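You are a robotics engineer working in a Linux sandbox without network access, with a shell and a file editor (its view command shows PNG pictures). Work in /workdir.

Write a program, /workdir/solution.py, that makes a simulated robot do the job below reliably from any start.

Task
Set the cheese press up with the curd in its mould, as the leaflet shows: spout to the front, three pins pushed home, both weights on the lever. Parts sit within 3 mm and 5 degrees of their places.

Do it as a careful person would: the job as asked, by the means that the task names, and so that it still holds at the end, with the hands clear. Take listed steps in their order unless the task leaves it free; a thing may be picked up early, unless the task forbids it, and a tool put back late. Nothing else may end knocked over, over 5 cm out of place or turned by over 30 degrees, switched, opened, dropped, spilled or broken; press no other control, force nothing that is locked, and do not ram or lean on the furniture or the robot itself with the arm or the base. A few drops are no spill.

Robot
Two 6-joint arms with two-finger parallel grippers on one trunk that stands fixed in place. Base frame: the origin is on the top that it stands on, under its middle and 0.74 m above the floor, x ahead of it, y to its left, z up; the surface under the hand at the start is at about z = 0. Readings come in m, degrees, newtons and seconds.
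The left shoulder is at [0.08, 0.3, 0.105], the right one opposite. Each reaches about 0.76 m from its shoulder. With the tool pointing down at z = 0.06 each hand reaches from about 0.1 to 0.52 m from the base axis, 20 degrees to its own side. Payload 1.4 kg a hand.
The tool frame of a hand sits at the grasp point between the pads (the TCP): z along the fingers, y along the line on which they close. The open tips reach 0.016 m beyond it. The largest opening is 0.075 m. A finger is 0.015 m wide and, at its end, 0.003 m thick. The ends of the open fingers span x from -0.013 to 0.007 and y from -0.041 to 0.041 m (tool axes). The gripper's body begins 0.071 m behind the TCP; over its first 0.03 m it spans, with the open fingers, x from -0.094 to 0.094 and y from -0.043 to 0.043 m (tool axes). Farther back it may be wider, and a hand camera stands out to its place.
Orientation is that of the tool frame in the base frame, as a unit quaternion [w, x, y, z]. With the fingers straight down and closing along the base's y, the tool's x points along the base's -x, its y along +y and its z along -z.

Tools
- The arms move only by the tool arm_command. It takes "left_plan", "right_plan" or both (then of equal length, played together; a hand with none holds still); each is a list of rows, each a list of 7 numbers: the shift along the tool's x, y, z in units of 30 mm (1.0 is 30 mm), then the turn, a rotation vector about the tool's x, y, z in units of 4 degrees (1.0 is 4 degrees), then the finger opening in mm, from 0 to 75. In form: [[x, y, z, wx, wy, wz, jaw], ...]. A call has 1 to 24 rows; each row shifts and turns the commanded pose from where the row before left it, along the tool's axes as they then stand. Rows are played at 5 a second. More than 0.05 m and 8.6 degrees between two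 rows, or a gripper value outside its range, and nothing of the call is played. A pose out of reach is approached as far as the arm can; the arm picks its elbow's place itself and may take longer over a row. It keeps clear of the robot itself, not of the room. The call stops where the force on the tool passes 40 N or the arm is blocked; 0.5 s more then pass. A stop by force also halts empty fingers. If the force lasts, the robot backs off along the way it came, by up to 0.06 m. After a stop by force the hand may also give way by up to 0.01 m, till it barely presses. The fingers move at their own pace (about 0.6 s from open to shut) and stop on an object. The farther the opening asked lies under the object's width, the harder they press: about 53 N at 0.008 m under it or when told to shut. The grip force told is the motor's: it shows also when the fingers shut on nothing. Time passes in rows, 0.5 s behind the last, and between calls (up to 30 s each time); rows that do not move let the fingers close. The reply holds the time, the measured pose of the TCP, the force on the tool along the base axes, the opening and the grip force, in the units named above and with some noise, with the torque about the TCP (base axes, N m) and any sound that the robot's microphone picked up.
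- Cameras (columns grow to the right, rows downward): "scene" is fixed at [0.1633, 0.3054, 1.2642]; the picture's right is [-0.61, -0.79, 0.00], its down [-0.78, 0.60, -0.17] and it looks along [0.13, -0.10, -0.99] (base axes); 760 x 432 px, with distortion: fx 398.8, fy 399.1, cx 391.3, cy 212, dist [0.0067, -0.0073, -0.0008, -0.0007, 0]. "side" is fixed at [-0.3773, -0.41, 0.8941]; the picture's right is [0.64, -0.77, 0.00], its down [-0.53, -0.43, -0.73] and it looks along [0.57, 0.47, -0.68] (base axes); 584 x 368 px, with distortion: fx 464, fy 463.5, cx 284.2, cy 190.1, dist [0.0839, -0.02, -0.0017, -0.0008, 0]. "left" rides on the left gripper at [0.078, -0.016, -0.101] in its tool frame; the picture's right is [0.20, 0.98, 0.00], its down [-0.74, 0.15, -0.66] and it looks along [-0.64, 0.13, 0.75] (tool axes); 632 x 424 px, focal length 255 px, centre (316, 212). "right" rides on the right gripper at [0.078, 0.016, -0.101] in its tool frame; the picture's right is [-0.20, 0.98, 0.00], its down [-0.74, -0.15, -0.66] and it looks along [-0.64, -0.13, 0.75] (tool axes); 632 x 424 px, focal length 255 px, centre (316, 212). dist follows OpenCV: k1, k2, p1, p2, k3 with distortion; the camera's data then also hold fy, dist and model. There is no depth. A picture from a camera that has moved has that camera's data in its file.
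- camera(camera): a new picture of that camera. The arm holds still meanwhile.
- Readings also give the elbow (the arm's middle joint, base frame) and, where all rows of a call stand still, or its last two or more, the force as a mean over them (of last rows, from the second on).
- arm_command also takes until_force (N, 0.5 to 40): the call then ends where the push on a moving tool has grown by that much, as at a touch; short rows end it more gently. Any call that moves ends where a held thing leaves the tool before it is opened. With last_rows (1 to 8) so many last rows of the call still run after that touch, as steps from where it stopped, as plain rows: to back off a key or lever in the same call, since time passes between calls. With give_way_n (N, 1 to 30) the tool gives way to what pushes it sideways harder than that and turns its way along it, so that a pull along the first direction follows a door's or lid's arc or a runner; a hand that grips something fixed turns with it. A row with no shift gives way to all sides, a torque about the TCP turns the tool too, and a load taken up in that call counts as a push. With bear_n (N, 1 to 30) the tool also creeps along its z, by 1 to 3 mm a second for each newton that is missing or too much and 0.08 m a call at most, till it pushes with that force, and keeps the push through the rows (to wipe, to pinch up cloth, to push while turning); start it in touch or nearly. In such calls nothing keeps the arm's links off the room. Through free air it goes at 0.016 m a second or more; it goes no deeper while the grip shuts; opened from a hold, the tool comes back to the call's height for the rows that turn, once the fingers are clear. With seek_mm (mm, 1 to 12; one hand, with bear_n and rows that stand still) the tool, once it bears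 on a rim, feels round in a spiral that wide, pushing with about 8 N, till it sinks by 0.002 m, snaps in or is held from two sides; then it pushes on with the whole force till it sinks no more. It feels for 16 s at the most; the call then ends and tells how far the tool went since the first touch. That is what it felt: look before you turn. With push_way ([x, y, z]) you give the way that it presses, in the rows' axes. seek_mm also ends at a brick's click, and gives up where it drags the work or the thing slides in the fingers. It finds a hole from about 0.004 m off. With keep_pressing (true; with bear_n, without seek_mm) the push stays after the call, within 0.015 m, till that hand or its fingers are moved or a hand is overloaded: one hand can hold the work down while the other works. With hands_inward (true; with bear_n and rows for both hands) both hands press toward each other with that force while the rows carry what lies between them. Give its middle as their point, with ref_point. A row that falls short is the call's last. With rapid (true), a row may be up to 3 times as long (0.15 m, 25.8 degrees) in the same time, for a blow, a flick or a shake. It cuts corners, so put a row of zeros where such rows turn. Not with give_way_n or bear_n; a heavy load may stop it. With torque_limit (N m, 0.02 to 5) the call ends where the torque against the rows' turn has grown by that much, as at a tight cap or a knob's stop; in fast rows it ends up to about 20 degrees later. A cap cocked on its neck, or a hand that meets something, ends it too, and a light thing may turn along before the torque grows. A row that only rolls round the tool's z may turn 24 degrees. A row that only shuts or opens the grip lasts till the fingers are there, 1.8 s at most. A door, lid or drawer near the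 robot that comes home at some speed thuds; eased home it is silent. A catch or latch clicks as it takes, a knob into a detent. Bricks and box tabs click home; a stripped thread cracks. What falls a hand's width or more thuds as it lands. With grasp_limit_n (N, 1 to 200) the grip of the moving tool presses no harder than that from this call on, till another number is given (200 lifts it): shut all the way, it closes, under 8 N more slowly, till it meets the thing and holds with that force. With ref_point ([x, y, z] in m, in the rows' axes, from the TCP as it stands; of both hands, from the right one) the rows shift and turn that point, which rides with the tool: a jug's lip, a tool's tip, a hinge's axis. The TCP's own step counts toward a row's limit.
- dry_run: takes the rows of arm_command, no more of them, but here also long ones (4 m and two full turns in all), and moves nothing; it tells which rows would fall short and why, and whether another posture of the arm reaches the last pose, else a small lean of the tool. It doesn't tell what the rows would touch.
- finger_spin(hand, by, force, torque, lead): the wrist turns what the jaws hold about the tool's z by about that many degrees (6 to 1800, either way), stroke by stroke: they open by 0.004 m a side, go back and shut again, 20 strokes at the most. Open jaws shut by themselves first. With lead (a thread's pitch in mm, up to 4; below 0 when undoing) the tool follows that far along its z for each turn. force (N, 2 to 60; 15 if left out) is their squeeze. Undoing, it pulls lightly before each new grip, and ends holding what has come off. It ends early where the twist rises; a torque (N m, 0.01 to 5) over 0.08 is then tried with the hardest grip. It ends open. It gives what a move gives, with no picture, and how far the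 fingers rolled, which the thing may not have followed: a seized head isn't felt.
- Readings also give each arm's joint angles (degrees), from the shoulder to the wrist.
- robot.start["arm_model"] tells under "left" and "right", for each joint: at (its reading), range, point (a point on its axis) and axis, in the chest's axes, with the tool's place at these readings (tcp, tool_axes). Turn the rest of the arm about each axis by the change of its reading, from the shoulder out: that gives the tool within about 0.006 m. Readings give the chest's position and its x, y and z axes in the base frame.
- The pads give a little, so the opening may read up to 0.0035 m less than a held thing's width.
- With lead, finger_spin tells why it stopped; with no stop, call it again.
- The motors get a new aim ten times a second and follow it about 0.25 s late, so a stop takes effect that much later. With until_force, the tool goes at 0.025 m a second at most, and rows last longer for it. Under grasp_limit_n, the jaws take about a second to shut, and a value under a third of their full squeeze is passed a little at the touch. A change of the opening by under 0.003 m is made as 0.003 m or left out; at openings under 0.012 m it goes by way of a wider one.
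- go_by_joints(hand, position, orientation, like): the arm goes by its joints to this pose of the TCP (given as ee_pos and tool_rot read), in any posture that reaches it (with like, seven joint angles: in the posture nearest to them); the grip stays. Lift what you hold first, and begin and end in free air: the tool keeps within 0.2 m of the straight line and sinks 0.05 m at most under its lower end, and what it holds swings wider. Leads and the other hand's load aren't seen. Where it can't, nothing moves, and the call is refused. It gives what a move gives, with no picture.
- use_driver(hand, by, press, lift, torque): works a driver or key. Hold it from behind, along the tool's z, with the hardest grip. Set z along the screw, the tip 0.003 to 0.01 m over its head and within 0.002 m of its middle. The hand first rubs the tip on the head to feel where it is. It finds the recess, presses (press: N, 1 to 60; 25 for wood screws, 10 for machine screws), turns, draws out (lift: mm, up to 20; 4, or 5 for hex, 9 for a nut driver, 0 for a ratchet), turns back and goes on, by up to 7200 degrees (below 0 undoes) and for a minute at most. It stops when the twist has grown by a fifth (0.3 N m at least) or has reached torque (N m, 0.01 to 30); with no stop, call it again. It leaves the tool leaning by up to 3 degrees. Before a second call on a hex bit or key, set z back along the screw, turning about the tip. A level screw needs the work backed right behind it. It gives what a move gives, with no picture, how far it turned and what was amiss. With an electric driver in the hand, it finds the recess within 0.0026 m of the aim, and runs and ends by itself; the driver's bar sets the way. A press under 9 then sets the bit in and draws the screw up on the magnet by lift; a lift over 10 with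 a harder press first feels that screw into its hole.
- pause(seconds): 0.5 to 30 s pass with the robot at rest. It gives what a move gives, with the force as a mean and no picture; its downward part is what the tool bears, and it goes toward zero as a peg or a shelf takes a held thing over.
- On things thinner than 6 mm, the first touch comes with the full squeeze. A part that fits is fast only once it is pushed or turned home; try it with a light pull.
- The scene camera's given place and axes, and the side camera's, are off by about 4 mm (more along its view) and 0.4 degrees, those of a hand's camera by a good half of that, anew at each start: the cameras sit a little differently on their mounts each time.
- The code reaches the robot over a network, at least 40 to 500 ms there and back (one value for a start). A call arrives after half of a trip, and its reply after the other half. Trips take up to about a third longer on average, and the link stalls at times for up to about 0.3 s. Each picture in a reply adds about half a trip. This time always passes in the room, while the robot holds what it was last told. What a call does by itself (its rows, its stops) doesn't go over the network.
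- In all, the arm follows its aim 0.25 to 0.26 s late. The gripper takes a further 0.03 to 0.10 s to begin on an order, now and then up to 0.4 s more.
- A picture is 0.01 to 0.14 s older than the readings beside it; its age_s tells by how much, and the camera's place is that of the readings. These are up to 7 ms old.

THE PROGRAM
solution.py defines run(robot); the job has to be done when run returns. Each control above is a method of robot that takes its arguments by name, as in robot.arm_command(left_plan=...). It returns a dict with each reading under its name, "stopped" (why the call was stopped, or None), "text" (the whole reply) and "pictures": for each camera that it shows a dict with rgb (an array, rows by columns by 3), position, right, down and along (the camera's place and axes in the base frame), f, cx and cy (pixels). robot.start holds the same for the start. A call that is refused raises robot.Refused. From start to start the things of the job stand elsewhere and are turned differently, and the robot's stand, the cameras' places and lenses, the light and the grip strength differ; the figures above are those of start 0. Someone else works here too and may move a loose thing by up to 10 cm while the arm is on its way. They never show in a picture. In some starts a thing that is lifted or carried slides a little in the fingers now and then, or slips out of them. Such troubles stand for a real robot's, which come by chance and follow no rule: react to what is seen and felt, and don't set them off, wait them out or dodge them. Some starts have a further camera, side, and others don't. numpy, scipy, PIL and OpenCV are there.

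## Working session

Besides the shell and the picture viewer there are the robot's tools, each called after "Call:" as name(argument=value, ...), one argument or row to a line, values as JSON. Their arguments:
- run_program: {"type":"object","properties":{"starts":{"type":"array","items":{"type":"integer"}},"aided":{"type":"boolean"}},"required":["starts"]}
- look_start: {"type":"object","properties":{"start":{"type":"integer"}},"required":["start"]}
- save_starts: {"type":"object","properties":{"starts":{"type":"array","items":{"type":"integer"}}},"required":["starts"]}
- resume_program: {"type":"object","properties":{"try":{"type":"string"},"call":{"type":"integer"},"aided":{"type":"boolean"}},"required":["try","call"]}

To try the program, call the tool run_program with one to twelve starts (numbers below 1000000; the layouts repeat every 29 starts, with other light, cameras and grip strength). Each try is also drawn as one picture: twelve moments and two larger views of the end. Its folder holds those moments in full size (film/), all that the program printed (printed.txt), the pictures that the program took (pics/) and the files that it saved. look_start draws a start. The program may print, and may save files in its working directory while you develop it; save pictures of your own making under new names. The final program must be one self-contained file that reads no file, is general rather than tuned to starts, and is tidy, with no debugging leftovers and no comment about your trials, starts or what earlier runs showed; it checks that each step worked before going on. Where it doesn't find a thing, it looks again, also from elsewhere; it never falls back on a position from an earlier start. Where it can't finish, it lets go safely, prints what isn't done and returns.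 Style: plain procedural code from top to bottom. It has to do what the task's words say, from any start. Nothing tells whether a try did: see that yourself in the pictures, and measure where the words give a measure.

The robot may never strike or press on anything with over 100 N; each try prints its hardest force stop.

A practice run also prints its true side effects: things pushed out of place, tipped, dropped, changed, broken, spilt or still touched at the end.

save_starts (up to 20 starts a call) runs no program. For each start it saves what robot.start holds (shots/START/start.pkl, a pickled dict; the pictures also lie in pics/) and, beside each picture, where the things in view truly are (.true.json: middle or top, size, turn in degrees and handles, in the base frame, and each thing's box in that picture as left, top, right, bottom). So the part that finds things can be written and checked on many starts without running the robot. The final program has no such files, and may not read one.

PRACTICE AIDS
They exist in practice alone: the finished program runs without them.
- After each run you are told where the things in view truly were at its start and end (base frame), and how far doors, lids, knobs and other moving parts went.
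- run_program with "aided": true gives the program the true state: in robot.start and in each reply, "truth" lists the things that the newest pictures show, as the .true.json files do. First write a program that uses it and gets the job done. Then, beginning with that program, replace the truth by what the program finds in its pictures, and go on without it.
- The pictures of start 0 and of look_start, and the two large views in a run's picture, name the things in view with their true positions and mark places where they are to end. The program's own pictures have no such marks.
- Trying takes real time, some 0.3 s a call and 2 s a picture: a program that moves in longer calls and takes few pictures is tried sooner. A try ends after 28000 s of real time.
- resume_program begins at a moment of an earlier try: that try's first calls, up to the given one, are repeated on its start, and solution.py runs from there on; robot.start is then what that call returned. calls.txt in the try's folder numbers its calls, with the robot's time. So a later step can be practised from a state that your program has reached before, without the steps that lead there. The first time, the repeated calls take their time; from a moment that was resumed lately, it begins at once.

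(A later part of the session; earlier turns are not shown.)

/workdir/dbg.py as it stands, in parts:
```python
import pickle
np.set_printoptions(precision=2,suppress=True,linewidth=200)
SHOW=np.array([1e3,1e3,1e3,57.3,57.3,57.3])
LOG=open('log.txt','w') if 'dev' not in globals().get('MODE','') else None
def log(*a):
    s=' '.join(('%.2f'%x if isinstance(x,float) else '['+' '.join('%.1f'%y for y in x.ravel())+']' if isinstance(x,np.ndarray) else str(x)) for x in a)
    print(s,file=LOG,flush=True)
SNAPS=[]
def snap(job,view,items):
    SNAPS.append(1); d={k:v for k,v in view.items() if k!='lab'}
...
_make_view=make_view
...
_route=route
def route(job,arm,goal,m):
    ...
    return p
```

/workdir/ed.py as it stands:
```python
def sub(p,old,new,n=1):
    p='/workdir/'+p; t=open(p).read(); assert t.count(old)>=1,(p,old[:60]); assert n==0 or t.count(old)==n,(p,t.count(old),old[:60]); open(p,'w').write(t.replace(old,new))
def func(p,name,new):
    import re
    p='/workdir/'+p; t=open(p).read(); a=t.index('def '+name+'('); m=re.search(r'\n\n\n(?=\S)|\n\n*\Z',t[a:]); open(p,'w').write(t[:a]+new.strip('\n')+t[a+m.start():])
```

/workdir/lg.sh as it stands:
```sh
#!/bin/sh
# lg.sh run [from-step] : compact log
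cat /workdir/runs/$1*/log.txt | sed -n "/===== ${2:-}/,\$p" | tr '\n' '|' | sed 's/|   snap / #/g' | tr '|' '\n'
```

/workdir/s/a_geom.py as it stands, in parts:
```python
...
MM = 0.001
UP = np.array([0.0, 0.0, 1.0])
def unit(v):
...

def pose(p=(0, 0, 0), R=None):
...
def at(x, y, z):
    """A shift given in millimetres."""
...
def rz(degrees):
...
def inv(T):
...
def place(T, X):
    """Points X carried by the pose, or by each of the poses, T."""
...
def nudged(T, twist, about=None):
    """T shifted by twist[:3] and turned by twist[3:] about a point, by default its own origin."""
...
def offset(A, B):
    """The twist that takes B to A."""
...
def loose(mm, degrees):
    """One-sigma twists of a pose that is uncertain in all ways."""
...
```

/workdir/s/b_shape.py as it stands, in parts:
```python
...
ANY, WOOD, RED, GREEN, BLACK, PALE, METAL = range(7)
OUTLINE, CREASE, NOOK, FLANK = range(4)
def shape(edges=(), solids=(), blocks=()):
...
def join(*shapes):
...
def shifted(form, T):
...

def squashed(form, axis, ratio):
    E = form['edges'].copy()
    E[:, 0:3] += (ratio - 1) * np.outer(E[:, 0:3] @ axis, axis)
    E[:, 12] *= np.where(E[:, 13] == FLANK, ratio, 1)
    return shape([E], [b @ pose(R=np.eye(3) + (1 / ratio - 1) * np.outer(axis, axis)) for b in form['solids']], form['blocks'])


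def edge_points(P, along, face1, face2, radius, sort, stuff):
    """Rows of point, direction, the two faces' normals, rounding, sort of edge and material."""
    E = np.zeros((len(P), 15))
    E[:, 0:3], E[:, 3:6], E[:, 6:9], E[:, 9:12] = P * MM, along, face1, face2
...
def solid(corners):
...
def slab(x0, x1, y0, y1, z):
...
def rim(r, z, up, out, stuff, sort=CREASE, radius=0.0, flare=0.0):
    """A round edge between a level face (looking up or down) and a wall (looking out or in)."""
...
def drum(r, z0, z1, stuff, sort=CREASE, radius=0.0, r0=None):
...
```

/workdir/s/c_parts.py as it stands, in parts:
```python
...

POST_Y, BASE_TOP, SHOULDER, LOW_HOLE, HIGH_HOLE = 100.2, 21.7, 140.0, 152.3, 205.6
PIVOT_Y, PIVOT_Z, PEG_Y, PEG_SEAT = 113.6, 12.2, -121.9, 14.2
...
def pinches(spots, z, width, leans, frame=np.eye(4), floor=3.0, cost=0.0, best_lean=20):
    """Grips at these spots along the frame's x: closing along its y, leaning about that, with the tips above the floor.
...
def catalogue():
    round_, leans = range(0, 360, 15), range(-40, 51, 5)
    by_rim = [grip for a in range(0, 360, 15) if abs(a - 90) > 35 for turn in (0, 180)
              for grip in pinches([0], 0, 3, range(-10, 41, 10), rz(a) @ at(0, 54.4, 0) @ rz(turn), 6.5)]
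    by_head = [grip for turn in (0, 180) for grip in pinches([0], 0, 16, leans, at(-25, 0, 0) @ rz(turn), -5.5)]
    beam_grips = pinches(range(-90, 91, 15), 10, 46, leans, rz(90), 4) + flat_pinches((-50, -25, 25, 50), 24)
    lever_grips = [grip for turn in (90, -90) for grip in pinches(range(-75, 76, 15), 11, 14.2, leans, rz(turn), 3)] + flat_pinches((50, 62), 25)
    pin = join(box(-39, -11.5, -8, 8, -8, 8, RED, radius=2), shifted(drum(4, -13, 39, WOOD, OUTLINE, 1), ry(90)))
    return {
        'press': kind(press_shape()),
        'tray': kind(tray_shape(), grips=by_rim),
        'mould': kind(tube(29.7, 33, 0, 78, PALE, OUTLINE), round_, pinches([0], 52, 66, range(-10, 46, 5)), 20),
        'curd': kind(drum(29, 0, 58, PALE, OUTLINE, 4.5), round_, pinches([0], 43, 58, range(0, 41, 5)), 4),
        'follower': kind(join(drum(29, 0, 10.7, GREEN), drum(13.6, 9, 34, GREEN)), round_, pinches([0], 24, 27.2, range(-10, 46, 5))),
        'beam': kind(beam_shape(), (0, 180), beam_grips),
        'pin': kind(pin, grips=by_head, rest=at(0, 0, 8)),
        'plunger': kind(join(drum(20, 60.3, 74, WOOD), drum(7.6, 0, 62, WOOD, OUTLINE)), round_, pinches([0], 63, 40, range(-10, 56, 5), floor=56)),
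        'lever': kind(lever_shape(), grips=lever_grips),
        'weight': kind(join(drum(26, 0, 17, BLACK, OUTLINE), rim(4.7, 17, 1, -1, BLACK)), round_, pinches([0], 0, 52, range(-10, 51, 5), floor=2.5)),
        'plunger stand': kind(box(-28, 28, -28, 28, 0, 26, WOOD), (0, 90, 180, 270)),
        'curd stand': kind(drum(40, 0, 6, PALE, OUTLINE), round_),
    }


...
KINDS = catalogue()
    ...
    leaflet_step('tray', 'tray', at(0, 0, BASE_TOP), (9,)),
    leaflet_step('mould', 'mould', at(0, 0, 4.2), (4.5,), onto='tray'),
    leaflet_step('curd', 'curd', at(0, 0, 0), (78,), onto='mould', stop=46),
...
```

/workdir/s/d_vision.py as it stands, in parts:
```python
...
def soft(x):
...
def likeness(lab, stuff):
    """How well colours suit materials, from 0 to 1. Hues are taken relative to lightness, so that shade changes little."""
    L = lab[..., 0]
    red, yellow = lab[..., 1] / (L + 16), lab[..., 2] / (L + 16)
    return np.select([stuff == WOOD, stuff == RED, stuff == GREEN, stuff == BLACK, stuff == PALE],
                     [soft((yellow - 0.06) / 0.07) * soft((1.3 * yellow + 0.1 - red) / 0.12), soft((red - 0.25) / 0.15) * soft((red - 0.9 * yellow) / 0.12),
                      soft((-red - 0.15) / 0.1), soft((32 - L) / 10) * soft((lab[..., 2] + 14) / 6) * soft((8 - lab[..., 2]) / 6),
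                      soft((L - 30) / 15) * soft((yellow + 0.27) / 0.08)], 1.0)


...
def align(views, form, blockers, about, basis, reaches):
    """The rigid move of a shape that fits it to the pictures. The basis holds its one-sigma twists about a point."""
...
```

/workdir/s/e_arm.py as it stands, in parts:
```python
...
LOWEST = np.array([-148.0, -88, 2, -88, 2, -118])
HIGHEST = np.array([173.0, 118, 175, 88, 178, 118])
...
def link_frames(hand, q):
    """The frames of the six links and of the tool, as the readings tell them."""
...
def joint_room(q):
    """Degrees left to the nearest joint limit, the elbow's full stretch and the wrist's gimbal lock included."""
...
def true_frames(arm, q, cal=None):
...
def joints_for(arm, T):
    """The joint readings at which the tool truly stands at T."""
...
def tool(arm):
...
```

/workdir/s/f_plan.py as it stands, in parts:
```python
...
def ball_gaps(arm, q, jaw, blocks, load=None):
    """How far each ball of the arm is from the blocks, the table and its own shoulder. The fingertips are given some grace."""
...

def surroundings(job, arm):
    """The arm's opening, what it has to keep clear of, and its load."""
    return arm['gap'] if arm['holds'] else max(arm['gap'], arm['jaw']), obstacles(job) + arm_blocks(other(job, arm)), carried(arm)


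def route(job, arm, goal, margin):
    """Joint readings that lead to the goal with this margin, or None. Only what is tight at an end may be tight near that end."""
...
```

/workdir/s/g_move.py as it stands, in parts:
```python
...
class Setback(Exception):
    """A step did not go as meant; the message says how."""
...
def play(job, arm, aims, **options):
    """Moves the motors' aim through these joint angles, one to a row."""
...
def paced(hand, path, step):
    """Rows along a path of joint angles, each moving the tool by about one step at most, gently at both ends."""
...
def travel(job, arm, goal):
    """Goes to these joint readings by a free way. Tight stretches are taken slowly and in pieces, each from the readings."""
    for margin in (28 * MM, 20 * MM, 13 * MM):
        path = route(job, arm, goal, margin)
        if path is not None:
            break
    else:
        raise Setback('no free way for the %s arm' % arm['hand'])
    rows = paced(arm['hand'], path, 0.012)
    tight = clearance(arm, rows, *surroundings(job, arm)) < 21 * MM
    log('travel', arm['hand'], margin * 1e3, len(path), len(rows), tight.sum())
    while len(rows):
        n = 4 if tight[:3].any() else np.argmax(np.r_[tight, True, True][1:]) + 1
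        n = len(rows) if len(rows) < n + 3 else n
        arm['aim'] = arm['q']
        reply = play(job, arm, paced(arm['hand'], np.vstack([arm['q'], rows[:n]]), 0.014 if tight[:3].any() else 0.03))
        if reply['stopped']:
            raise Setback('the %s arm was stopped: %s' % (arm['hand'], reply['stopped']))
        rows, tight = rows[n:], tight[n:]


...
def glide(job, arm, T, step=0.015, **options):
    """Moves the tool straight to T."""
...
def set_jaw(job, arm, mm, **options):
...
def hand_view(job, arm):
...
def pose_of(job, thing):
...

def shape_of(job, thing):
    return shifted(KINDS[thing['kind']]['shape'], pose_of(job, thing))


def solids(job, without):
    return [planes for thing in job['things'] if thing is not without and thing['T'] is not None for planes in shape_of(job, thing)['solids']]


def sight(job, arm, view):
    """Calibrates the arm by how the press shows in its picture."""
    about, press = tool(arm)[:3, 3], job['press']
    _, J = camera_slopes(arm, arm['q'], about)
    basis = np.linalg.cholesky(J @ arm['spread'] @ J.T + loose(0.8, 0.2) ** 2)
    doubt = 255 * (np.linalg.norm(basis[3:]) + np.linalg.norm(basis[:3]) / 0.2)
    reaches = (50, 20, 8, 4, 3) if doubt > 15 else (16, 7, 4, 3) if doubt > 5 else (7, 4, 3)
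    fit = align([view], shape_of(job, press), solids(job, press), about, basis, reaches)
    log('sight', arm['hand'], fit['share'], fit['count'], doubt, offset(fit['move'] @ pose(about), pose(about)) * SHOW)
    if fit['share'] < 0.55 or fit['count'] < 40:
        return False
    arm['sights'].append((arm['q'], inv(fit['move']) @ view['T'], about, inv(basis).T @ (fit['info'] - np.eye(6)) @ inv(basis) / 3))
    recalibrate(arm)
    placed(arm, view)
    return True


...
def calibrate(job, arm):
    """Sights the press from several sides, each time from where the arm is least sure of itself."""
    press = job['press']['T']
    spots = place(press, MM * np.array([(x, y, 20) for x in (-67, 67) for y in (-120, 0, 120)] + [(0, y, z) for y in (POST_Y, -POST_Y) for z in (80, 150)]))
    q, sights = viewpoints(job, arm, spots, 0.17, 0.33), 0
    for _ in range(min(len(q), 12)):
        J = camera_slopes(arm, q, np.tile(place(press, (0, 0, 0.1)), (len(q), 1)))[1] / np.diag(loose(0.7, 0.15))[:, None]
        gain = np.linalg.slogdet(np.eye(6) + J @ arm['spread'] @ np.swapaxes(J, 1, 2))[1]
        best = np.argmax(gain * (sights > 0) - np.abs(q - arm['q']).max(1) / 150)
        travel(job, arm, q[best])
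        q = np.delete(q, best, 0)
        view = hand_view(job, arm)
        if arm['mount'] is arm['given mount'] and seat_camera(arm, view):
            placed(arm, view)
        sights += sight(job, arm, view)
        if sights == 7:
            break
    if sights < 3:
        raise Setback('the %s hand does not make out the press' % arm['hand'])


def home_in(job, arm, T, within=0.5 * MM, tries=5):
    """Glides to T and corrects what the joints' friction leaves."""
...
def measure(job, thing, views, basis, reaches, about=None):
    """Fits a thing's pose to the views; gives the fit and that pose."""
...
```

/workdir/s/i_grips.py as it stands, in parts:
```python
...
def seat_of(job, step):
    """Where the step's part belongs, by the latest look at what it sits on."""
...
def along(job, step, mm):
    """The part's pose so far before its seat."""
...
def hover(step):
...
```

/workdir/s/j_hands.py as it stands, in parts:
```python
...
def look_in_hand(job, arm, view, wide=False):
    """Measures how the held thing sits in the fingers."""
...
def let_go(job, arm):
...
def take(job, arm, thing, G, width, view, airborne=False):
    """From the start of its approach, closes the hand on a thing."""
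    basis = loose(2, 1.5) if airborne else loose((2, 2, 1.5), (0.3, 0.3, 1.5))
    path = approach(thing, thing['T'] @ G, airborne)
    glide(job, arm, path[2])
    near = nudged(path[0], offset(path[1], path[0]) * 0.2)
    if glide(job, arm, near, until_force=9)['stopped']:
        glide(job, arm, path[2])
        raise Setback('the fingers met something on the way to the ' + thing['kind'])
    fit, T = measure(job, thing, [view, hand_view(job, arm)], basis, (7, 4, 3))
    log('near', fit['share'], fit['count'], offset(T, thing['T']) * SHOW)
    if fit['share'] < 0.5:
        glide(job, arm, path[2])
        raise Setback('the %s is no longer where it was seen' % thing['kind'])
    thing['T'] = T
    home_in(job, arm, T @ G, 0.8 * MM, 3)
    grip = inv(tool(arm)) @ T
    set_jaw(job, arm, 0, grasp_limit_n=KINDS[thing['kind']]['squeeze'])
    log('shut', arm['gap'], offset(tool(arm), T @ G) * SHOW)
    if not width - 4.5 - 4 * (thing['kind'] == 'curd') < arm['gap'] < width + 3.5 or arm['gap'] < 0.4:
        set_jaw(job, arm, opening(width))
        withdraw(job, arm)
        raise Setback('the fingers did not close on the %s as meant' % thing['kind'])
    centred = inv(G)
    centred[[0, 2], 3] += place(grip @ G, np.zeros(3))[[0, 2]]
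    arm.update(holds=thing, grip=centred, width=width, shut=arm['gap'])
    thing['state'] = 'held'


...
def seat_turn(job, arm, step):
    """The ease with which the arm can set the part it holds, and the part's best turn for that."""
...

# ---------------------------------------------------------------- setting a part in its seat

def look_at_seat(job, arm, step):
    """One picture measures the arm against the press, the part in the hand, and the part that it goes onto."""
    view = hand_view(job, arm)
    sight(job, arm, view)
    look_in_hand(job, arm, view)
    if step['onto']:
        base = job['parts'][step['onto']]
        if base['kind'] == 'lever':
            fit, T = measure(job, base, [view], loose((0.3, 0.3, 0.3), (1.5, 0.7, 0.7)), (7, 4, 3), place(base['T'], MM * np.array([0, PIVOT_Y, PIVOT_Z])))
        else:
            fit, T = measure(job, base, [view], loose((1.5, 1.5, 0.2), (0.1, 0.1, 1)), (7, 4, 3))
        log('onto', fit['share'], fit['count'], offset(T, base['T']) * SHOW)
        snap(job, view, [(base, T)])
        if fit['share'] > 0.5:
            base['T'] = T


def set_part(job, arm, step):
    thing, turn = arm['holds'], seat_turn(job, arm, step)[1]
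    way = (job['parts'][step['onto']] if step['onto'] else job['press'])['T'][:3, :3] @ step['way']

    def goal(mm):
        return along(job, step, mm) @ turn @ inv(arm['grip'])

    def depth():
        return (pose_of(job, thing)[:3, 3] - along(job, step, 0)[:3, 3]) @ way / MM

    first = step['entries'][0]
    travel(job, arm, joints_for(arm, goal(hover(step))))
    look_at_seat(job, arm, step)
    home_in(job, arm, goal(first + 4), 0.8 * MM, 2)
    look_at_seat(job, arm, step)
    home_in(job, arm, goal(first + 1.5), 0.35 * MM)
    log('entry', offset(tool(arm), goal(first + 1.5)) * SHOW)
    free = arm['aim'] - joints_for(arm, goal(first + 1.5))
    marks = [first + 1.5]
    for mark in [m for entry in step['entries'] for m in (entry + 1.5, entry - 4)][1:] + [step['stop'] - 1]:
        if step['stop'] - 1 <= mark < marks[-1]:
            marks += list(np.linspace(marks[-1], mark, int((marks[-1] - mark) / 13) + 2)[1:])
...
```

View /workdir/v/a.png

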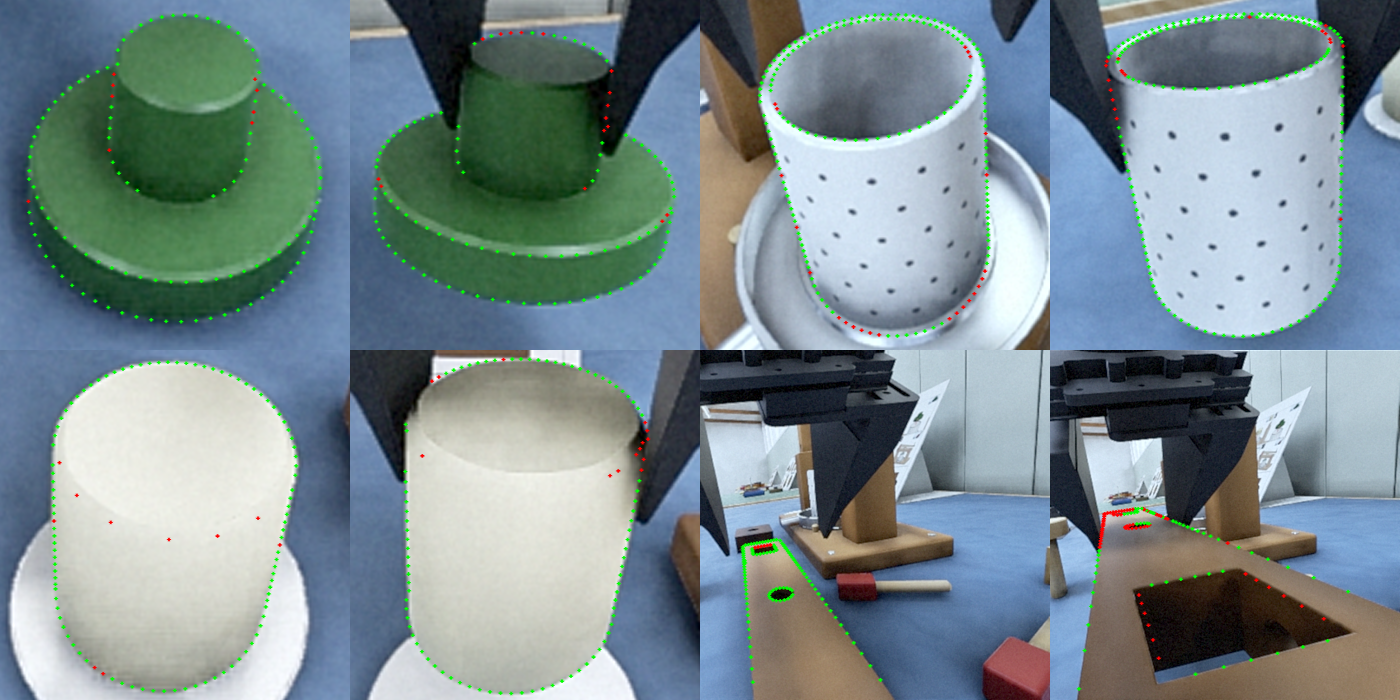

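```bash
cd /workdir; export OMP_NUM_THREADS=1; python3 - <<'EOF'
from ed import *
sub('s/d_vision.py',"[soft((yellow - 0.06) / 0.07) * soft((1.3 * yellow + 0.1 - red) / 0.12), soft(","[(soft((yellow - 0.06) / 0.07) + soft((yellow + 0.14) / 0.1)) / 2 * soft((1.3 * np.abs(yellow) + 0.1 - red) / 0.12),\n                      soft(")
func('s/b_shape.py','tube','''
def tube(inner, outer, z0, z1, stuff, sort=CREASE, radius=0.0):
    half = 0.2 * outer + 0.6
    stave = solid(slab(inner, outer - 0.3, -half, half, z0) + slab(inner, outer - 0.3, -half, half, z1))
    wall = dict(drum(outer, z0, z1, stuff, sort, radius), solids=[stave @ rz(turn) for turn in np.arange(16) * 22.5])
    return join(wall, rim(inner, z1, 1, -1, stuff, CREASE, radius))
''')
func('s/b_shape.py','squashed','''
def squashed(form, axis, ratio):
    """An upright round shape that is squeezed along an axis and bulges across it."""
    across = np.cross(UP, axis)
    S = np.eye(3) + (ratio - 1) * (np.outer(axis, axis) - 0.65 * np.outer(across, across))
    E = form['edges'].copy()
    E[:, 0:3] = E[:, 0:3] @ S
    E[:, 12] *= np.where(E[:, 13] == FLANK, ratio, 1)
    return shape([E], [b @ pose(R=inv(S)) for b in form['solids']], form['blocks'])
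''')
sub('s/c_parts.py',"tube(29.7, 33, 0, 78, PALE, OUTLINE)","tube(29.5, 33, 0, 78, PALE, OUTLINE, 1.1)")
sub('s/c_parts.py',"drum(29, 0, 58, PALE, OUTLINE, 4.5), round_, pinches([0], 43, 58, range(0, 41, 5)), 4)","drum(28.9, 0, 58, PALE, OUTLINE, 3.8), round_, pinches([0], 43, 58, range(0, 41, 5)), 3.5)")
sub('s/c_parts.py',"join(drum(29, 0, 10.7, GREEN), drum(13.6, 9, 34, GREEN)), round_, pinches([0], 24, 27.2,","join(drum(29.1, 0, 9.8, GREEN, CREASE, 0.6), drum(13.9, 9, 34, GREEN, OUTLINE, 1.5)), round_, pinches([0], 24, 28,")
sub('s/c_parts.py',"at(0, 0, 4.2), (4.5,)","at(0, 0, 4), (4.6,)")
sub('s/c_parts.py',"100.2, 21.7, 140.0","100.2, 22.0, 140.0")
func('s/g_move.py','shape_of','''
def shape_of(job, thing):
    form = KINDS[thing['kind']]['shape']
    for arm in job['arms'].values():
        if arm['holds'] is thing and thing['kind'] == 'curd':
            form = squashed(form, arm['grip'][1, :3], min((arm['gap'] + 2) / arm['width'], 1))
    return shifted(form, pose_of(job, thing))
''')
# calibration: keep views, second pass
sub('s/g_move.py',"def sight(job, arm, view):","def sight(job, arm, view, least=0.6):")
sub('s/g_move.py',"if fit['share'] < 0.55 or","if fit['share'] < least or")
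sub('s/g_move.py',"(50, 20, 8, 4, 3) if doubt > 15 else (16, 7, 4, 3) if doubt > 5 else (7, 4, 3)\n    fit = align([view], shape_of(job, press), solids(job, press), about, basis, reaches)",
 "(50, 20, 8, 4, 3) if doubt > 10 else (16, 7, 4, 3) if doubt > 4.5 else (7, 4, 3)\n    fit = align([view], shape_of(job, press), solids(job, press), about, basis, reaches)\n    if fit['share'] < 0.75:\n        wider = align([view], shape_of(job, press), solids(job, press), about, 2.5 * basis, (reaches[0] + 12,) + reaches)\n        fit, basis = (wider, 2.5 * basis) if wider['share'] > fit['share'] + 0.08 else (fit, basis)")
sub('s/g_move.py',"        sights += sight(job, arm, view)","        sights += sight(job, arm, view, 0.75)")
sub('s/j_hands.py',"set_jaw(job, arm, 0, grasp_limit_n=KINDS[thing['kind']]['squeeze'])\n    log('shut', arm['gap'],","reply = set_jaw(job, arm, (width - 7) * (thing['kind'] == 'curd'), grasp_limit_n=KINDS[thing['kind']]['squeeze'])\n    log('shut', arm['gap'], reply[arm['hand'] + '_finger_force'],")
t=open('s/j_hands.py').read(); a=t.index('# ---------------------------------------------------------------- setting a part'); open('s/j_hands.py','w').write(t[:a])
open('s/k_seat.py','w').write('''# ---------------------------------------------------------------- setting a part in its seat

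def look_at_seat(job, arm, step):
    """One picture measures the arm against the press, the part in the hand, and the part that it goes onto."""
    view = hand_view(job, arm)
    sight(job, arm, view)
    look_in_hand(job, arm, view)
    if step['onto']:
        base = job['parts'][step['onto']]
        if base['kind'] == 'lever':
            fit, T = measure(job, base, [view], loose((0.5, 0.5, 0.5), (1.5, 0.7, 0.7)), (7, 4, 3), place(base['T'], MM * np.array([0, PIVOT_Y, PIVOT_Z])))
        else:
            fit, T = measure(job, base, [view], loose(1.5, (0.1, 0.1, 1)), (7, 4, 3))
        log('onto', fit['share'], fit['count'], offset(T, base['T']) * SHOW)
        snap(job, view, [(base, T)])
        if fit['share'] > 0.5:
            base['T'] = T


def seat_errors(job, arm, step):
    """How far (mm) the held part is before its seat, and how far its farthest point is off the way there."""
    P, seat = pose_of(job, arm['holds']), along(job, step, 0) @ arm['turn']
    way = unit(along(job, step, 1)[:3, 3] - seat[:3, 3])
    points = KINDS[step['kind']]['balls'][:, :3] * ((1, 1, 1) if len(KINDS[step['kind']]['turns']) < 3 else UP)
    errors = (place(P, points) - place(seat, points)) / MM
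    return (P[:3, 3] - seat[:3, 3]) @ way / MM, np.linalg.norm(errors - np.outer(errors @ way, way), axis=1).max()


def tool_goal(job, arm, step, mm):
    return along(job, step, mm) @ arm['turn'] @ inv(arm['grip'])


def line_up(job, arm, step, mm, within):
    """Corrects and looks until the part is seen to stand in line with its seat. Play in the joints shows only in pictures."""
    for _ in range(5):
        home_in(job, arm, tool_goal(job, arm, step, mm), 0.4 * MM, 3)
        look_at_seat(job, arm, step)
        depth, aside = seat_errors(job, arm, step)
        log('line up', depth, aside, offset(tool(arm), tool_goal(job, arm, step, depth)) * SHOW)
        if aside < within:
            break


def feed(job, arm, step, end, lag=2.2):
    """Moves the part along its way to so many millimetres before the seat. Tells whether it followed."""
    depth = seat_errors(job, arm, step)[0]
    slack = arm['aim'] - joints_for(arm, tool_goal(job, arm, step, depth)) - (arm['q'] - joints_for(arm, tool_goal(job, arm, step, depth)))
    for mark in np.linspace(depth, end, int(abs(depth - end) / 12) + 2)[1:]:
        reply = play(job, arm, paced(arm['hand'], np.array([arm['aim'], joints_for(arm, tool_goal(job, arm, step, mark)) + slack]), 0.004))
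        depth, aside = seat_errors(job, arm, step)
        log('feed', mark, depth, aside, offset(tool(arm), tool_goal(job, arm, step, depth)) * SHOW, arm['force'], reply['stopped'])
        if reply['stopped'] or depth > max(mark, step['stop']) + lag:
            return False
    return True


def enter(job, arm, step, entry):
    """Gets the part through an opening on its way."""
    for attempt in range(4):
        line_up(job, arm, step, entry + 2.5, 0.6 if attempt == 0 else 0.45)
        if feed(job, arm, step, max(entry - 5, step['stop'] - 1.5)):
            return
        snap(job, hand_view(job, arm), [(arm['holds'], pose_of(job, arm['holds']))])
        feed(job, arm, step, entry + 3)
    raise Setback('the %s does not go in' % step['name'])


def set_part(job, arm, step):
    thing = arm['holds']
    arm['turn'] = seat_turn(job, arm, step)[1]
    travel(job, arm, joints_for(arm, tool_goal(job, arm, step, hover(step))))
    look_at_seat(job, arm, step)
    for entry in step['entries']:
        if entry != step['entries'][0]:
            feed(job, arm, step, entry + 3)
        enter(job, arm, step, entry)
    if not feed(job, arm, step, step['stop'] - 1.5):
        log('short')
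    if step['push']:
        for mark in (-3, -6, -9):
            feed(job, arm, step, mark)
        feed(job, arm, step, seat_errors(job, arm, step)[0])
    if step['kind'] == 'lever':
        glide(job, arm, at(0, 0, -3.5) @ tool(arm), 0.003)
    let_go(job, arm)
    thing.update(T=seat_of(job, step) @ arm['turn'], state='set')
    job['parts'][step['name']] = thing
    view = hand_view(job, arm)
    sight(job, arm, view)
    fit, T = measure(job, thing, [view], loose(2, 2), (12, 5, 3))
    log('seated', step['name'], fit['share'], fit['count'], offset(T, thing['T']) * SHOW)
    snap(job, view, [(thing, T)])
    if fit['share'] > 0.5 and thing['kind'] == 'lever':
        thing['T'] = T


''')
sub('s/k_seat.py',"    slack = arm['aim'] - joints_for(arm, tool_goal(job, arm, step, depth)) - (arm['q'] - joints_for(arm, tool_goal(job, arm, step, depth)))\n","")
sub('s/k_seat.py',"mark)) + slack]","mark)) + arm['slack']]")
sub('s/k_seat.py',"        if aside < within:\n            break\n","        if aside < within:\n            break\n    arm['slack'] = arm['aim'] - joints_for(arm, tool_goal(job, arm, step, depth))\n")
EOF
./mk.sh x0.py x1.py
```

```text
(no output)
```

Call:
run_program(
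  starts=[8],
  aided=true,
)

```text
start 8: the program ran to its end; ended at 255 s after 123 calls; force stops 0; side effects: none; picture: runs/015_start8/film.png
truly, at the start (base frame, m): steel whey tray middle [0.252, 0.386, 0.009], turned -68.0 degrees; white cheese mould middle [0.167, 0.142, 0.039], turned -60.0 degrees; fresh curd middle [0.353, 0.233, 0.035], turned -77.0 degrees; green follower middle [0.532, 0.005, 0.017], turned 110.0 degrees; oak cross beam middle [0.245, -0.167, 0.012], turned -88.0 degrees; red press pin middle [0.329, -0.159, 0.008], turned -111.0 degrees; red press pin middle [0.355, -0.231, 0.008], turned -70.0 degrees; red press pin middle [0.337, -0.293, 0.008], turned -98.0 degrees; beech plunger middle [0.165, -0.104, 0.037], turned -118.0 degrees; ash lever middle [0.448, -0.316, 0.028], turned -87.0 degrees; iron press weight middle [0.204, -0.368, 0.009], turned -102.0 degrees; iron press weight middle [0.294, -0.43, 0.009], turned -133.0 degrees; curd stand middle [0.353, 0.233, 0.003], turned -77.0 degrees; cheese press leaflet middle [0.658, 0.382, 0.133], turned -89.0 degrees; plunger stand middle [0.233, 0.035, 0.013], turned -90.0 degrees
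truly, at the end (base frame, m): steel whey tray middle [0.345, 0.021, 0.031], turned -90.0 degrees; white cheese mould middle [0.429, 0.045, 0.066], turned -153.0 degrees; fresh curd middle [0.5, -0.056, 0.03], turned -50.0 degrees; green follower middle [0.532, 0.005, 0.017], turned 110.0 degrees; oak cross beam middle [0.245, -0.167, 0.012], turned -88.0 degrees; red press pin middle [0.329, -0.159, 0.008], turned -111.0 degrees; red press pin middle [0.355, -0.231, 0.008], turned -70.0 degrees; red press pin middle [0.337, -0.293, 0.008], turned -98.0 degrees; beech plunger middle [0.165, -0.104, 0.037], turned -118.0 degrees; ash lever middle [0.448, -0.316, 0.028], turned -87.0 degrees; iron press weight middle [0.204, -0.368, 0.009], turned -102.0 degrees; iron press weight middle [0.294, -0.43, 0.009], turned -133.0 degrees; plunger stand middle [0.233, 0.035, 0.013], turned -90.0 degrees; curd stand middle [0.353, 0.233, 0.003], turned -77.0 degrees
SETBACK the left arm was stopped: stopped in row 18 (left hand): the held thing left the tool; the commanded pose is now the measured one
```

```bash
cd /workdir; grep -v travel runs/015*/log.txt | sed '/=====/,$d' | cut -c1-22 | tr '\n' ';'; ./lg.sh 015 | grep -v '^travel' | awk '/===== beam/{f=1} f||/^(=====|line|feed|seated|shut|SET|short)/'
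```

```text
sight left 0.90 63 55.;sight right 0.96 52 55;sight left 0.81 242 13;sight left 0.97 358 12;sight left 0.96 402 5.;sight left 0.98 389 4.;sight left 0.94 334 4.;sight left 0.93 336 4.;sight left 0.91 376 4.;[0.2 0.3 0.0 3.3 -1.0 ;sight right 0.89 315 1;sight right 0.89 337 1;sight right 0.92 293 7;sight right 0.92 303 4;sight right 0.94 349 4;sight right 0.92 262 4;sight right 0.91 318 4;[-0.0 0.3 0.0 5.0 0.6 ;===== tray
shut 1.50 50.40 [-0.2 0.7 0.4 0.1 -0.2 0.3]
line up 11.21 1.22 [-1.0 -0.2 0.3 -0.1 -0.3 0.2]
line up 12.22 1.56 [-1.4 -0.3 0.2 -0.2 -0.1 -0.2]
line up 13.03 0.88 [-0.0 -0.6 0.1 -0.1 -0.0 0.1]
line up 11.55 0.89 [-0.8 0.5 0.2 0.1 -0.2 -0.0]
line up 10.73 1.83 [-1.5 1.0 -0.1 0.0 0.1 0.1]
feed 4.00 5.04 0.49 [0.1 0.3 0.2 -0.1 -0.2 -0.1] [1.6 -0.8 -1.0] None
feed -1.50 0.12 0.28 [0.1 0.1 0.1 -0.2 -0.1 -0.1] [0.6 -0.6 -1.0] None
seated tray 0.83 272 [-0.8 -0.1 -1.2 -0.2 0.5 -0.4] #9
===== mould
shut 65.40 19.20 [-0.7 0.6 -0.3 0.3 0.0 0.1]
line up 7.09 0.40 [0.4 -0.1 0.0 -0.1 0.1 0.3]
feed -0.40 1.05 0.85 [0.5 0.7 0.0 -0.0 0.1 0.2] [0.8 1.8 3.4] None
feed -1.50 0.75 0.71 [0.4 0.6 0.0 -0.0 0.1 0.2] [0.5 1.8 3.7] None
seated mould 0.88 168 [0.3 -0.4 1.1 -0.1 -0.0 -0.0] #16
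===== curd
shut 53.00 3.20 [0.8 -0.7 0.2 -0.0 -0.0 -0.0]
SETBACK the left arm was stopped: stopped in row 18 (left hand): the held thing left the tool; the commanded pose is now the measured one
```

```bash
cd /workdir; export OMP_NUM_THREADS=1; tail -8 runs/015*/log.txt | cut -c1-150; cat > t7.py <<'EOF'
exec(open('dev.py').read())
job,hand,goal,path=pickle.load(open(glob.glob(f'runs/{sys.argv[1]}*/route.pkl')[0],'rb')); arm=job['arms'][hand]; print(path.round())
rows=paced(hand,path,0.03); d=ball_gaps(arm,rows,*surroundings(job,arm)); T=true_frames(arm,rows)[6]
for i in range(len(rows)): j=d[i].argmin(); print(i+1,(T[i,:3,3]*1e3).round(),'tilt',np.degrees(np.arccos((T[i]@arm['grip'])[2,2])).round() if arm['holds'] else '',j,round(d[i,j]*1e3,1))
EOF
python3 t7.py 015; tail -4 runs/015*/calls.txt; ls runs/015*/film;  python3 - <<'EOF'
import cv2
im=cv2.imread('/workdir/runs/015_start8/film.png'); cv2.imwrite('v/a.png',im[-400:])
EOF
```

```text
found 0.98 101 [1.6 -0.4 -1.8 0.2 -0.1 -0.0]
   snap 17
near 0.87 180 [-0.3 0.4 0.7 0.1 -0.2 -0.0]
shut 53.00 3.20 [0.8 -0.7 0.2 -0.0 -0.0 -0.0]
in hand 0.93 91 52.70 [-0.7 0.7 2.2 -0.3 -2.0 0.3]
   snap 18
travel left 28.00 12 52 4
SETBACK the left arm was stopped: stopped in row 18 (left hand): the held thing left the tool; the commanded pose is now the measured one
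[[ 14.  -6. 115.  48.  90.  -2.]
 [ 14.  -6. 114.  48.  90.  -2.]
 [ 15. -12. 109.  49.  90.  -7.]
 [ 24. -12.  92.  40.  97. -13.]
 [ 28. -11.  87.  37.  99. -14.]
 [ 30.  -6.  86.  40.  99. -12.]
 [ 40.   5.  79.  50.  96.  -5.]
 [ 40.   5.  79.  50.  96.  -5.]
 [ 41.   6.  79.  50.  95.  -5.]
 [ 42.   9.  76.  54.  93.  -2.]
 [ 46.  14.  70.  70.  88.   3.]
 [ 45.  21.  68.  68.  90.   1.]]
1 [353. 231. 111.] tilt 3.0 67 37.4
2 [360. 230. 139.] tilt 9.0 67 34.8
3 [368. 227. 165.] tilt 14.0 62 37.4
4 [384. 217. 187.] tilt 19.0 58 36.7
5 [397. 206. 211.] tilt 24.0 56 38.7
6 [408. 196. 235.] tilt 29.0 21 40.0
7 [417. 185. 261.] tilt 34.0 21 40.0
8 [423. 174. 287.] tilt 39.0 21 40.0
9 [429. 163. 314.] tilt 43.0 21 40.0
10 [432. 151. 331.] tilt 46.0 21 40.0
11 [432. 135. 307.] tilt 41.0 21 40.0
12 [427. 114. 288.] tilt 37.0 21 40.0
13 [419.  92. 272.] tilt 33.0 21 40.0
14 [409.  71. 255.] tilt 29.0 108 36.8
15 [397.  51. 239.] tilt 24.0 21 40.0
16 [384.  37. 228.] tilt 20.0 21 40.0
17 [366.  33. 218.] tilt 15.0 21 38.8
18 [347.  30. 209.] tilt 9.0 25 37.4
19 [328.  29. 203.] tilt 5.0 25 36.0
20 [342.  25. 183.] tilt 2.0 106 21.0
21 [351.  23. 171.] tilt 1.0 106 9.8
22 [354.  23. 167.] tilt 0.0 94 5.2
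120 247.4 s arm_command
121 249.2 s arm_command
122 249.3 s camera
123 255.1 s arm_command
00_0s.png
01_18s.png
02_34s.png
03_54s.png
04_81s.png
05_95s.png
06_126s.png
07_147s.png
08_173s.png
09_203s.png
10_229s.png
11_255s.png
```

View /workdir/v/a.png

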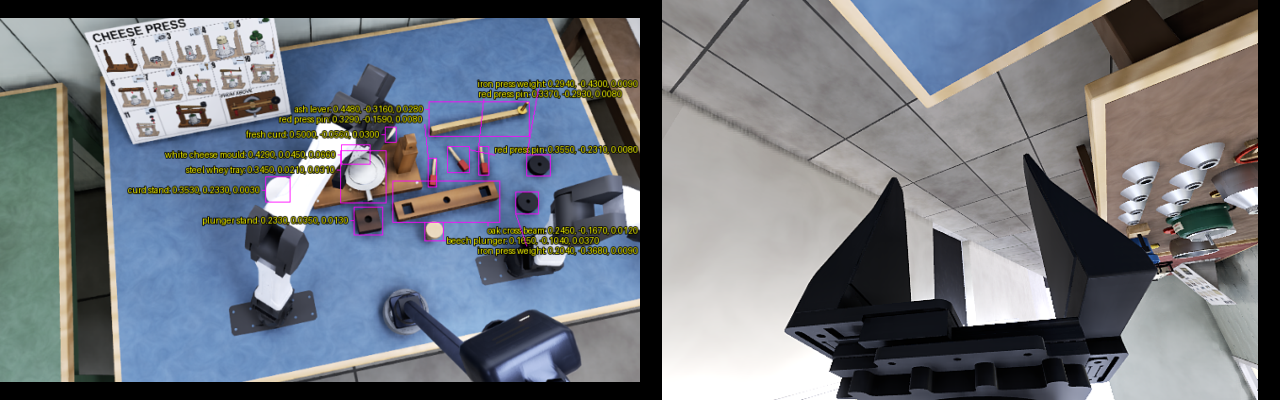

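```bash
cd /workdir; export OMP_NUM_THREADS=1; python3 - <<'EOF'
from ed import *
func('s/f_plan.py','route','''
def way_check(job, arm, ends, margin):
    """A function that tells what share of a straight move of the joints is free. Only what is tight at an end may be tight near it."""
    around = surroundings(job, arm)
    at_ends = ball_gaps(arm, ends, *around)
    axis, least = (arm['grip'][:3, 2], np.cos(np.radians(18))) if gentle(arm) else (-UP, np.cos(np.radians(65)))
    least = min(least, (true_frames(arm, ends)[6][:, 2, :3] @ axis).min() - 0.05)

    def free(a, b):
        q = np.linspace(a, b, int(np.abs((b - a) * (1, 1, 1, 0.6, 0.6, 0.6)).max() / 1.5) + 2)
        away = np.abs((q[:, None] - ends) * (1, 1, 1, 0.6, 0.6, 0.3)).max(2)[..., None]
        needed = np.minimum((np.minimum(at_ends, 0.6 * margin) - 2 * MM + 0.04 * margin * away).min(1), margin)
        good = (ball_gaps(arm, q, *around) >= needed).all(1) & (true_frames(arm, q)[6][:, 2, :3] @ axis >= least)
        return 1.0 if good.all() else max(np.argmin(good) - 2, 0) / len(q)
    return free


def waypoints(arm, ends, rng):
    """Random joint readings between the ends, first near the straight way and then ever farther from it."""
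    A, B = true_frames(arm, ends)[6]
    for i in range(250):
        s, spread = np.clip(rng.uniform(-0.3, 1.3), 0, 1), rng.uniform(0.1, 1) * min(0.4 + i / 30, 1)
        q = joints_for(arm, nudged(nudged(A, s * offset(B, A)), spread * (rng.normal(size=6) * (0.09, 0.09, 0.04, 0.1, 0.1, 0.5) + (0, 0, 0.04, 0, 0, 0))))
        if i % 3 == 2 or joint_room(q[None])[0] < 2:
            q = ends[0] + s * (ends[1] - ends[0]) + 45 * spread * (rng.normal(size=6) * 0.7 - (0, 0.5, 0.2, 0, 0, 0))
        yield np.clip(q, LOWEST + (2, 2, 32, 2, 22, 2), HIGHEST - 2)


def search_way(arm, ends, free, rng):
    """Grows a tree of free moves from either end until the two meet, then cuts the corners."""
    trees = [[[ends[0]]], [[ends[1]]]]
    for i, aim in enumerate(waypoints(arm, ends, rng)):
        grown = []
        for tree in trees[::1 if i % 2 else -1]:
            branch = min(tree, key=lambda b: np.abs(b[-1] - aim).sum())
            share = free(branch[-1], aim)
            if share > 0:
                aim = branch[-1] + share * (aim - branch[-1])
                tree.append(branch + [aim])
                grown.append(share)
        if len(grown) == 2 and grown[1] == 1:
            break
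    else:
        return None
    path = trees[0][-1] + trees[1][-1][-2::-1]
    for _ in range(25):
        i, j = np.sort(rng.integers(0, len(path) - 1, 2))
        a, b = (path[k] + rng.uniform() * (path[k + 1] - path[k]) for k in (i, j))
        if i < j and free(a, b) == 1:
            path = path[:i + 1] + [a, b] + path[j + 1:]
    return np.array(path)


def route(job, arm, goal, margin):
    """Joint readings that lead to the goal with this margin, or None. A load takes the shortest and lowest of several ways."""
    ends, rng = np.array([arm['q'], goal]), np.random.default_rng(1)
    free = way_check(job, arm, ends, margin)
    if free(*ends) == 1:
        return ends
    paths = [search_way(arm, ends, free, rng)]
    if paths[0] is None or not arm['holds']:
        return paths[0]
    paths += [search_way(arm, ends, free, rng) for _ in range(4)]
    tools = [(link_frames(arm['hand'], path)[6][:, :3, 3], path) for path in paths if path is not None]
    return min(tools, key=lambda t: np.linalg.norm(np.diff(t[0], axis=0), axis=1).sum() + 2 * t[0][:, 2].max())[1]
''')
sub('s/f_plan.py','def surroundings(','''def gentle(arm):
    """Whether the arm holds something soft, and so only lightly."""
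    return bool(arm['holds']) and KINDS[arm['holds']['kind']]['squeeze'] < 10


def surroundings(''')
sub('s/g_move.py',"0.014 if tight[:3].any() else 0.03","0.014 if tight[:3].any() or gentle(arm) else 0.03")
sub('s/c_parts.py',"range(0, 41, 5)), 3.5)","range(0, 41, 5)), 5.2)")
sub('s/j_hands.py',"set_jaw(job, arm, (width - 7) * (thing['kind'] == 'curd'), grasp","set_jaw(job, arm, 0, grasp")
sub('s/j_hands.py',"4 * (thing['kind'] == 'curd')","8 * (thing['kind'] == 'curd')")
sub('s/k_seat.py',"0.6 if attempt == 0 else 0.45","(1.3 if step['kind'] == 'tray' else 0.6) * 0.8 ** attempt")
EOF
cat > t6.py <<'EOF'
exec(open('dev.py').read())
job,hand,goal,path=pickle.load(open('runs/015_start8/route.pkl','rb')); arm=job['arms'][hand]
for m in(.028,.02,.013):
    t0=time.time(); p=route(job,arm,goal,m); print(m,time.time()-t0,None if p is None else (link_frames(hand,paced(hand,p,0.05))[6][:,:3,3]*1e3).round().tolist())
EOF
python3 t6.py; ./mk.sh x0.py x1.py
```

```text
0.028 4.019842147827148 [[358.0, 217.0, 121.0], [357.0, 218.0, 148.0], [339.0, 230.0, 170.0], [320.0, 242.0, 191.0], [310.0, 221.0, 179.0], [302.0, 208.0, 177.0], [293.0, 195.0, 175.0], [285.0, 182.0, 173.0], [267.0, 158.0, 202.0], [245.0, 138.0, 232.0], [261.0, 103.0, 244.0], [289.0, 62.0, 242.0], [318.0, 23.0, 232.0], [339.0, -9.0, 216.0], [352.0, 14.0, 187.0], [356.0, 19.0, 179.0], [353.0, 11.0, 174.0]]
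0.02 2.623682975769043 [[357.0, 214.0, 116.0], [397.0, 202.0, 140.0], [439.0, 190.0, 160.0], [457.0, 160.0, 170.0], [445.0, 114.0, 179.0], [425.0, 82.0, 206.0], [397.0, 57.0, 214.0], [369.0, 30.0, 186.0], [356.0, 19.0, 175.0], [353.0, 11.0, 174.0]]
0.013 1.6854002475738525 [[363.0, 223.0, 118.0], [394.0, 205.0, 144.0], [423.0, 184.0, 171.0], [431.0, 147.0, 185.0], [424.0, 104.0, 192.0], [408.0, 72.0, 189.0], [386.0, 47.0, 183.0], [364.0, 25.0, 178.0], [354.0, 16.0, 174.0], [353.0, 11.0, 174.0]]
```

Call:
run_program(
  starts=[8],
  aided=true,
)

```text
start 8: the program ran to its end; ended at 857 s after 608 calls; force stops 0; side effects: press pin is still touched; picture: runs/016_start8/film.png
truly, at the start (base frame, m): steel whey tray middle [0.252, 0.386, 0.009], turned -68.0 degrees; white cheese mould middle [0.167, 0.142, 0.039], turned -60.0 degrees; fresh curd middle [0.353, 0.233, 0.035], turned -77.0 degrees; green follower middle [0.532, 0.005, 0.017], turned 110.0 degrees; oak cross beam middle [0.245, -0.167, 0.012], turned -88.0 degrees; red press pin middle [0.329, -0.159, 0.008], turned -111.0 degrees; red press pin middle [0.355, -0.231, 0.008], turned -70.0 degrees; red press pin middle [0.337, -0.293, 0.008], turned -98.0 degrees; beech plunger middle [0.165, -0.104, 0.037], turned -118.0 degrees; ash lever middle [0.448, -0.316, 0.028], turned -87.0 degrees; iron press weight middle [0.204, -0.368, 0.009], turned -102.0 degrees; iron press weight middle [0.294, -0.43, 0.009], turned -133.0 degrees; curd stand middle [0.353, 0.233, 0.003], turned -77.0 degrees; cheese press leaflet middle [0.658, 0.382, 0.133], turned -89.0 degrees; plunger stand middle [0.233, 0.035, 0.013], turned -90.0 degrees
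truly, at the end (base frame, m): steel whey tray middle [0.344, 0.02, 0.031], turned -85.0 degrees; white cheese mould middle [0.357, 0.022, 0.065], turned -77.0 degrees; fresh curd middle [0.356, 0.023, 0.055], turned -99.0 degrees; green follower middle [0.356, 0.023, 0.101], turned 105.0 degrees; oak cross beam middle [0.358, 0.02, 0.152], turned -90.0 degrees; red press pin middle [0.3, 0.119, 0.189], turned -93.0 degrees; red press pin middle [0.191, 0.092, 0.008], turned 80.0 degrees; red press pin middle [0.332, -0.08, 0.152], turned -89.0 degrees; beech plunger middle [0.122, 0.251, 0.015], turned -126.0 degrees; ash lever middle [0.357, -0.044, 0.199], turned -90.0 degrees; iron press weight middle [0.204, -0.368, 0.009], turned -102.0 degrees; iron press weight middle [0.294, -0.43, 0.009], turned -133.0 degrees; plunger stand middle [0.233, 0.035, 0.013], turned -90.0 degrees; curd stand middle [0.353, 0.233, 0.003], turned -77.0 degrees
SETBACK out of the left arm's reach
```

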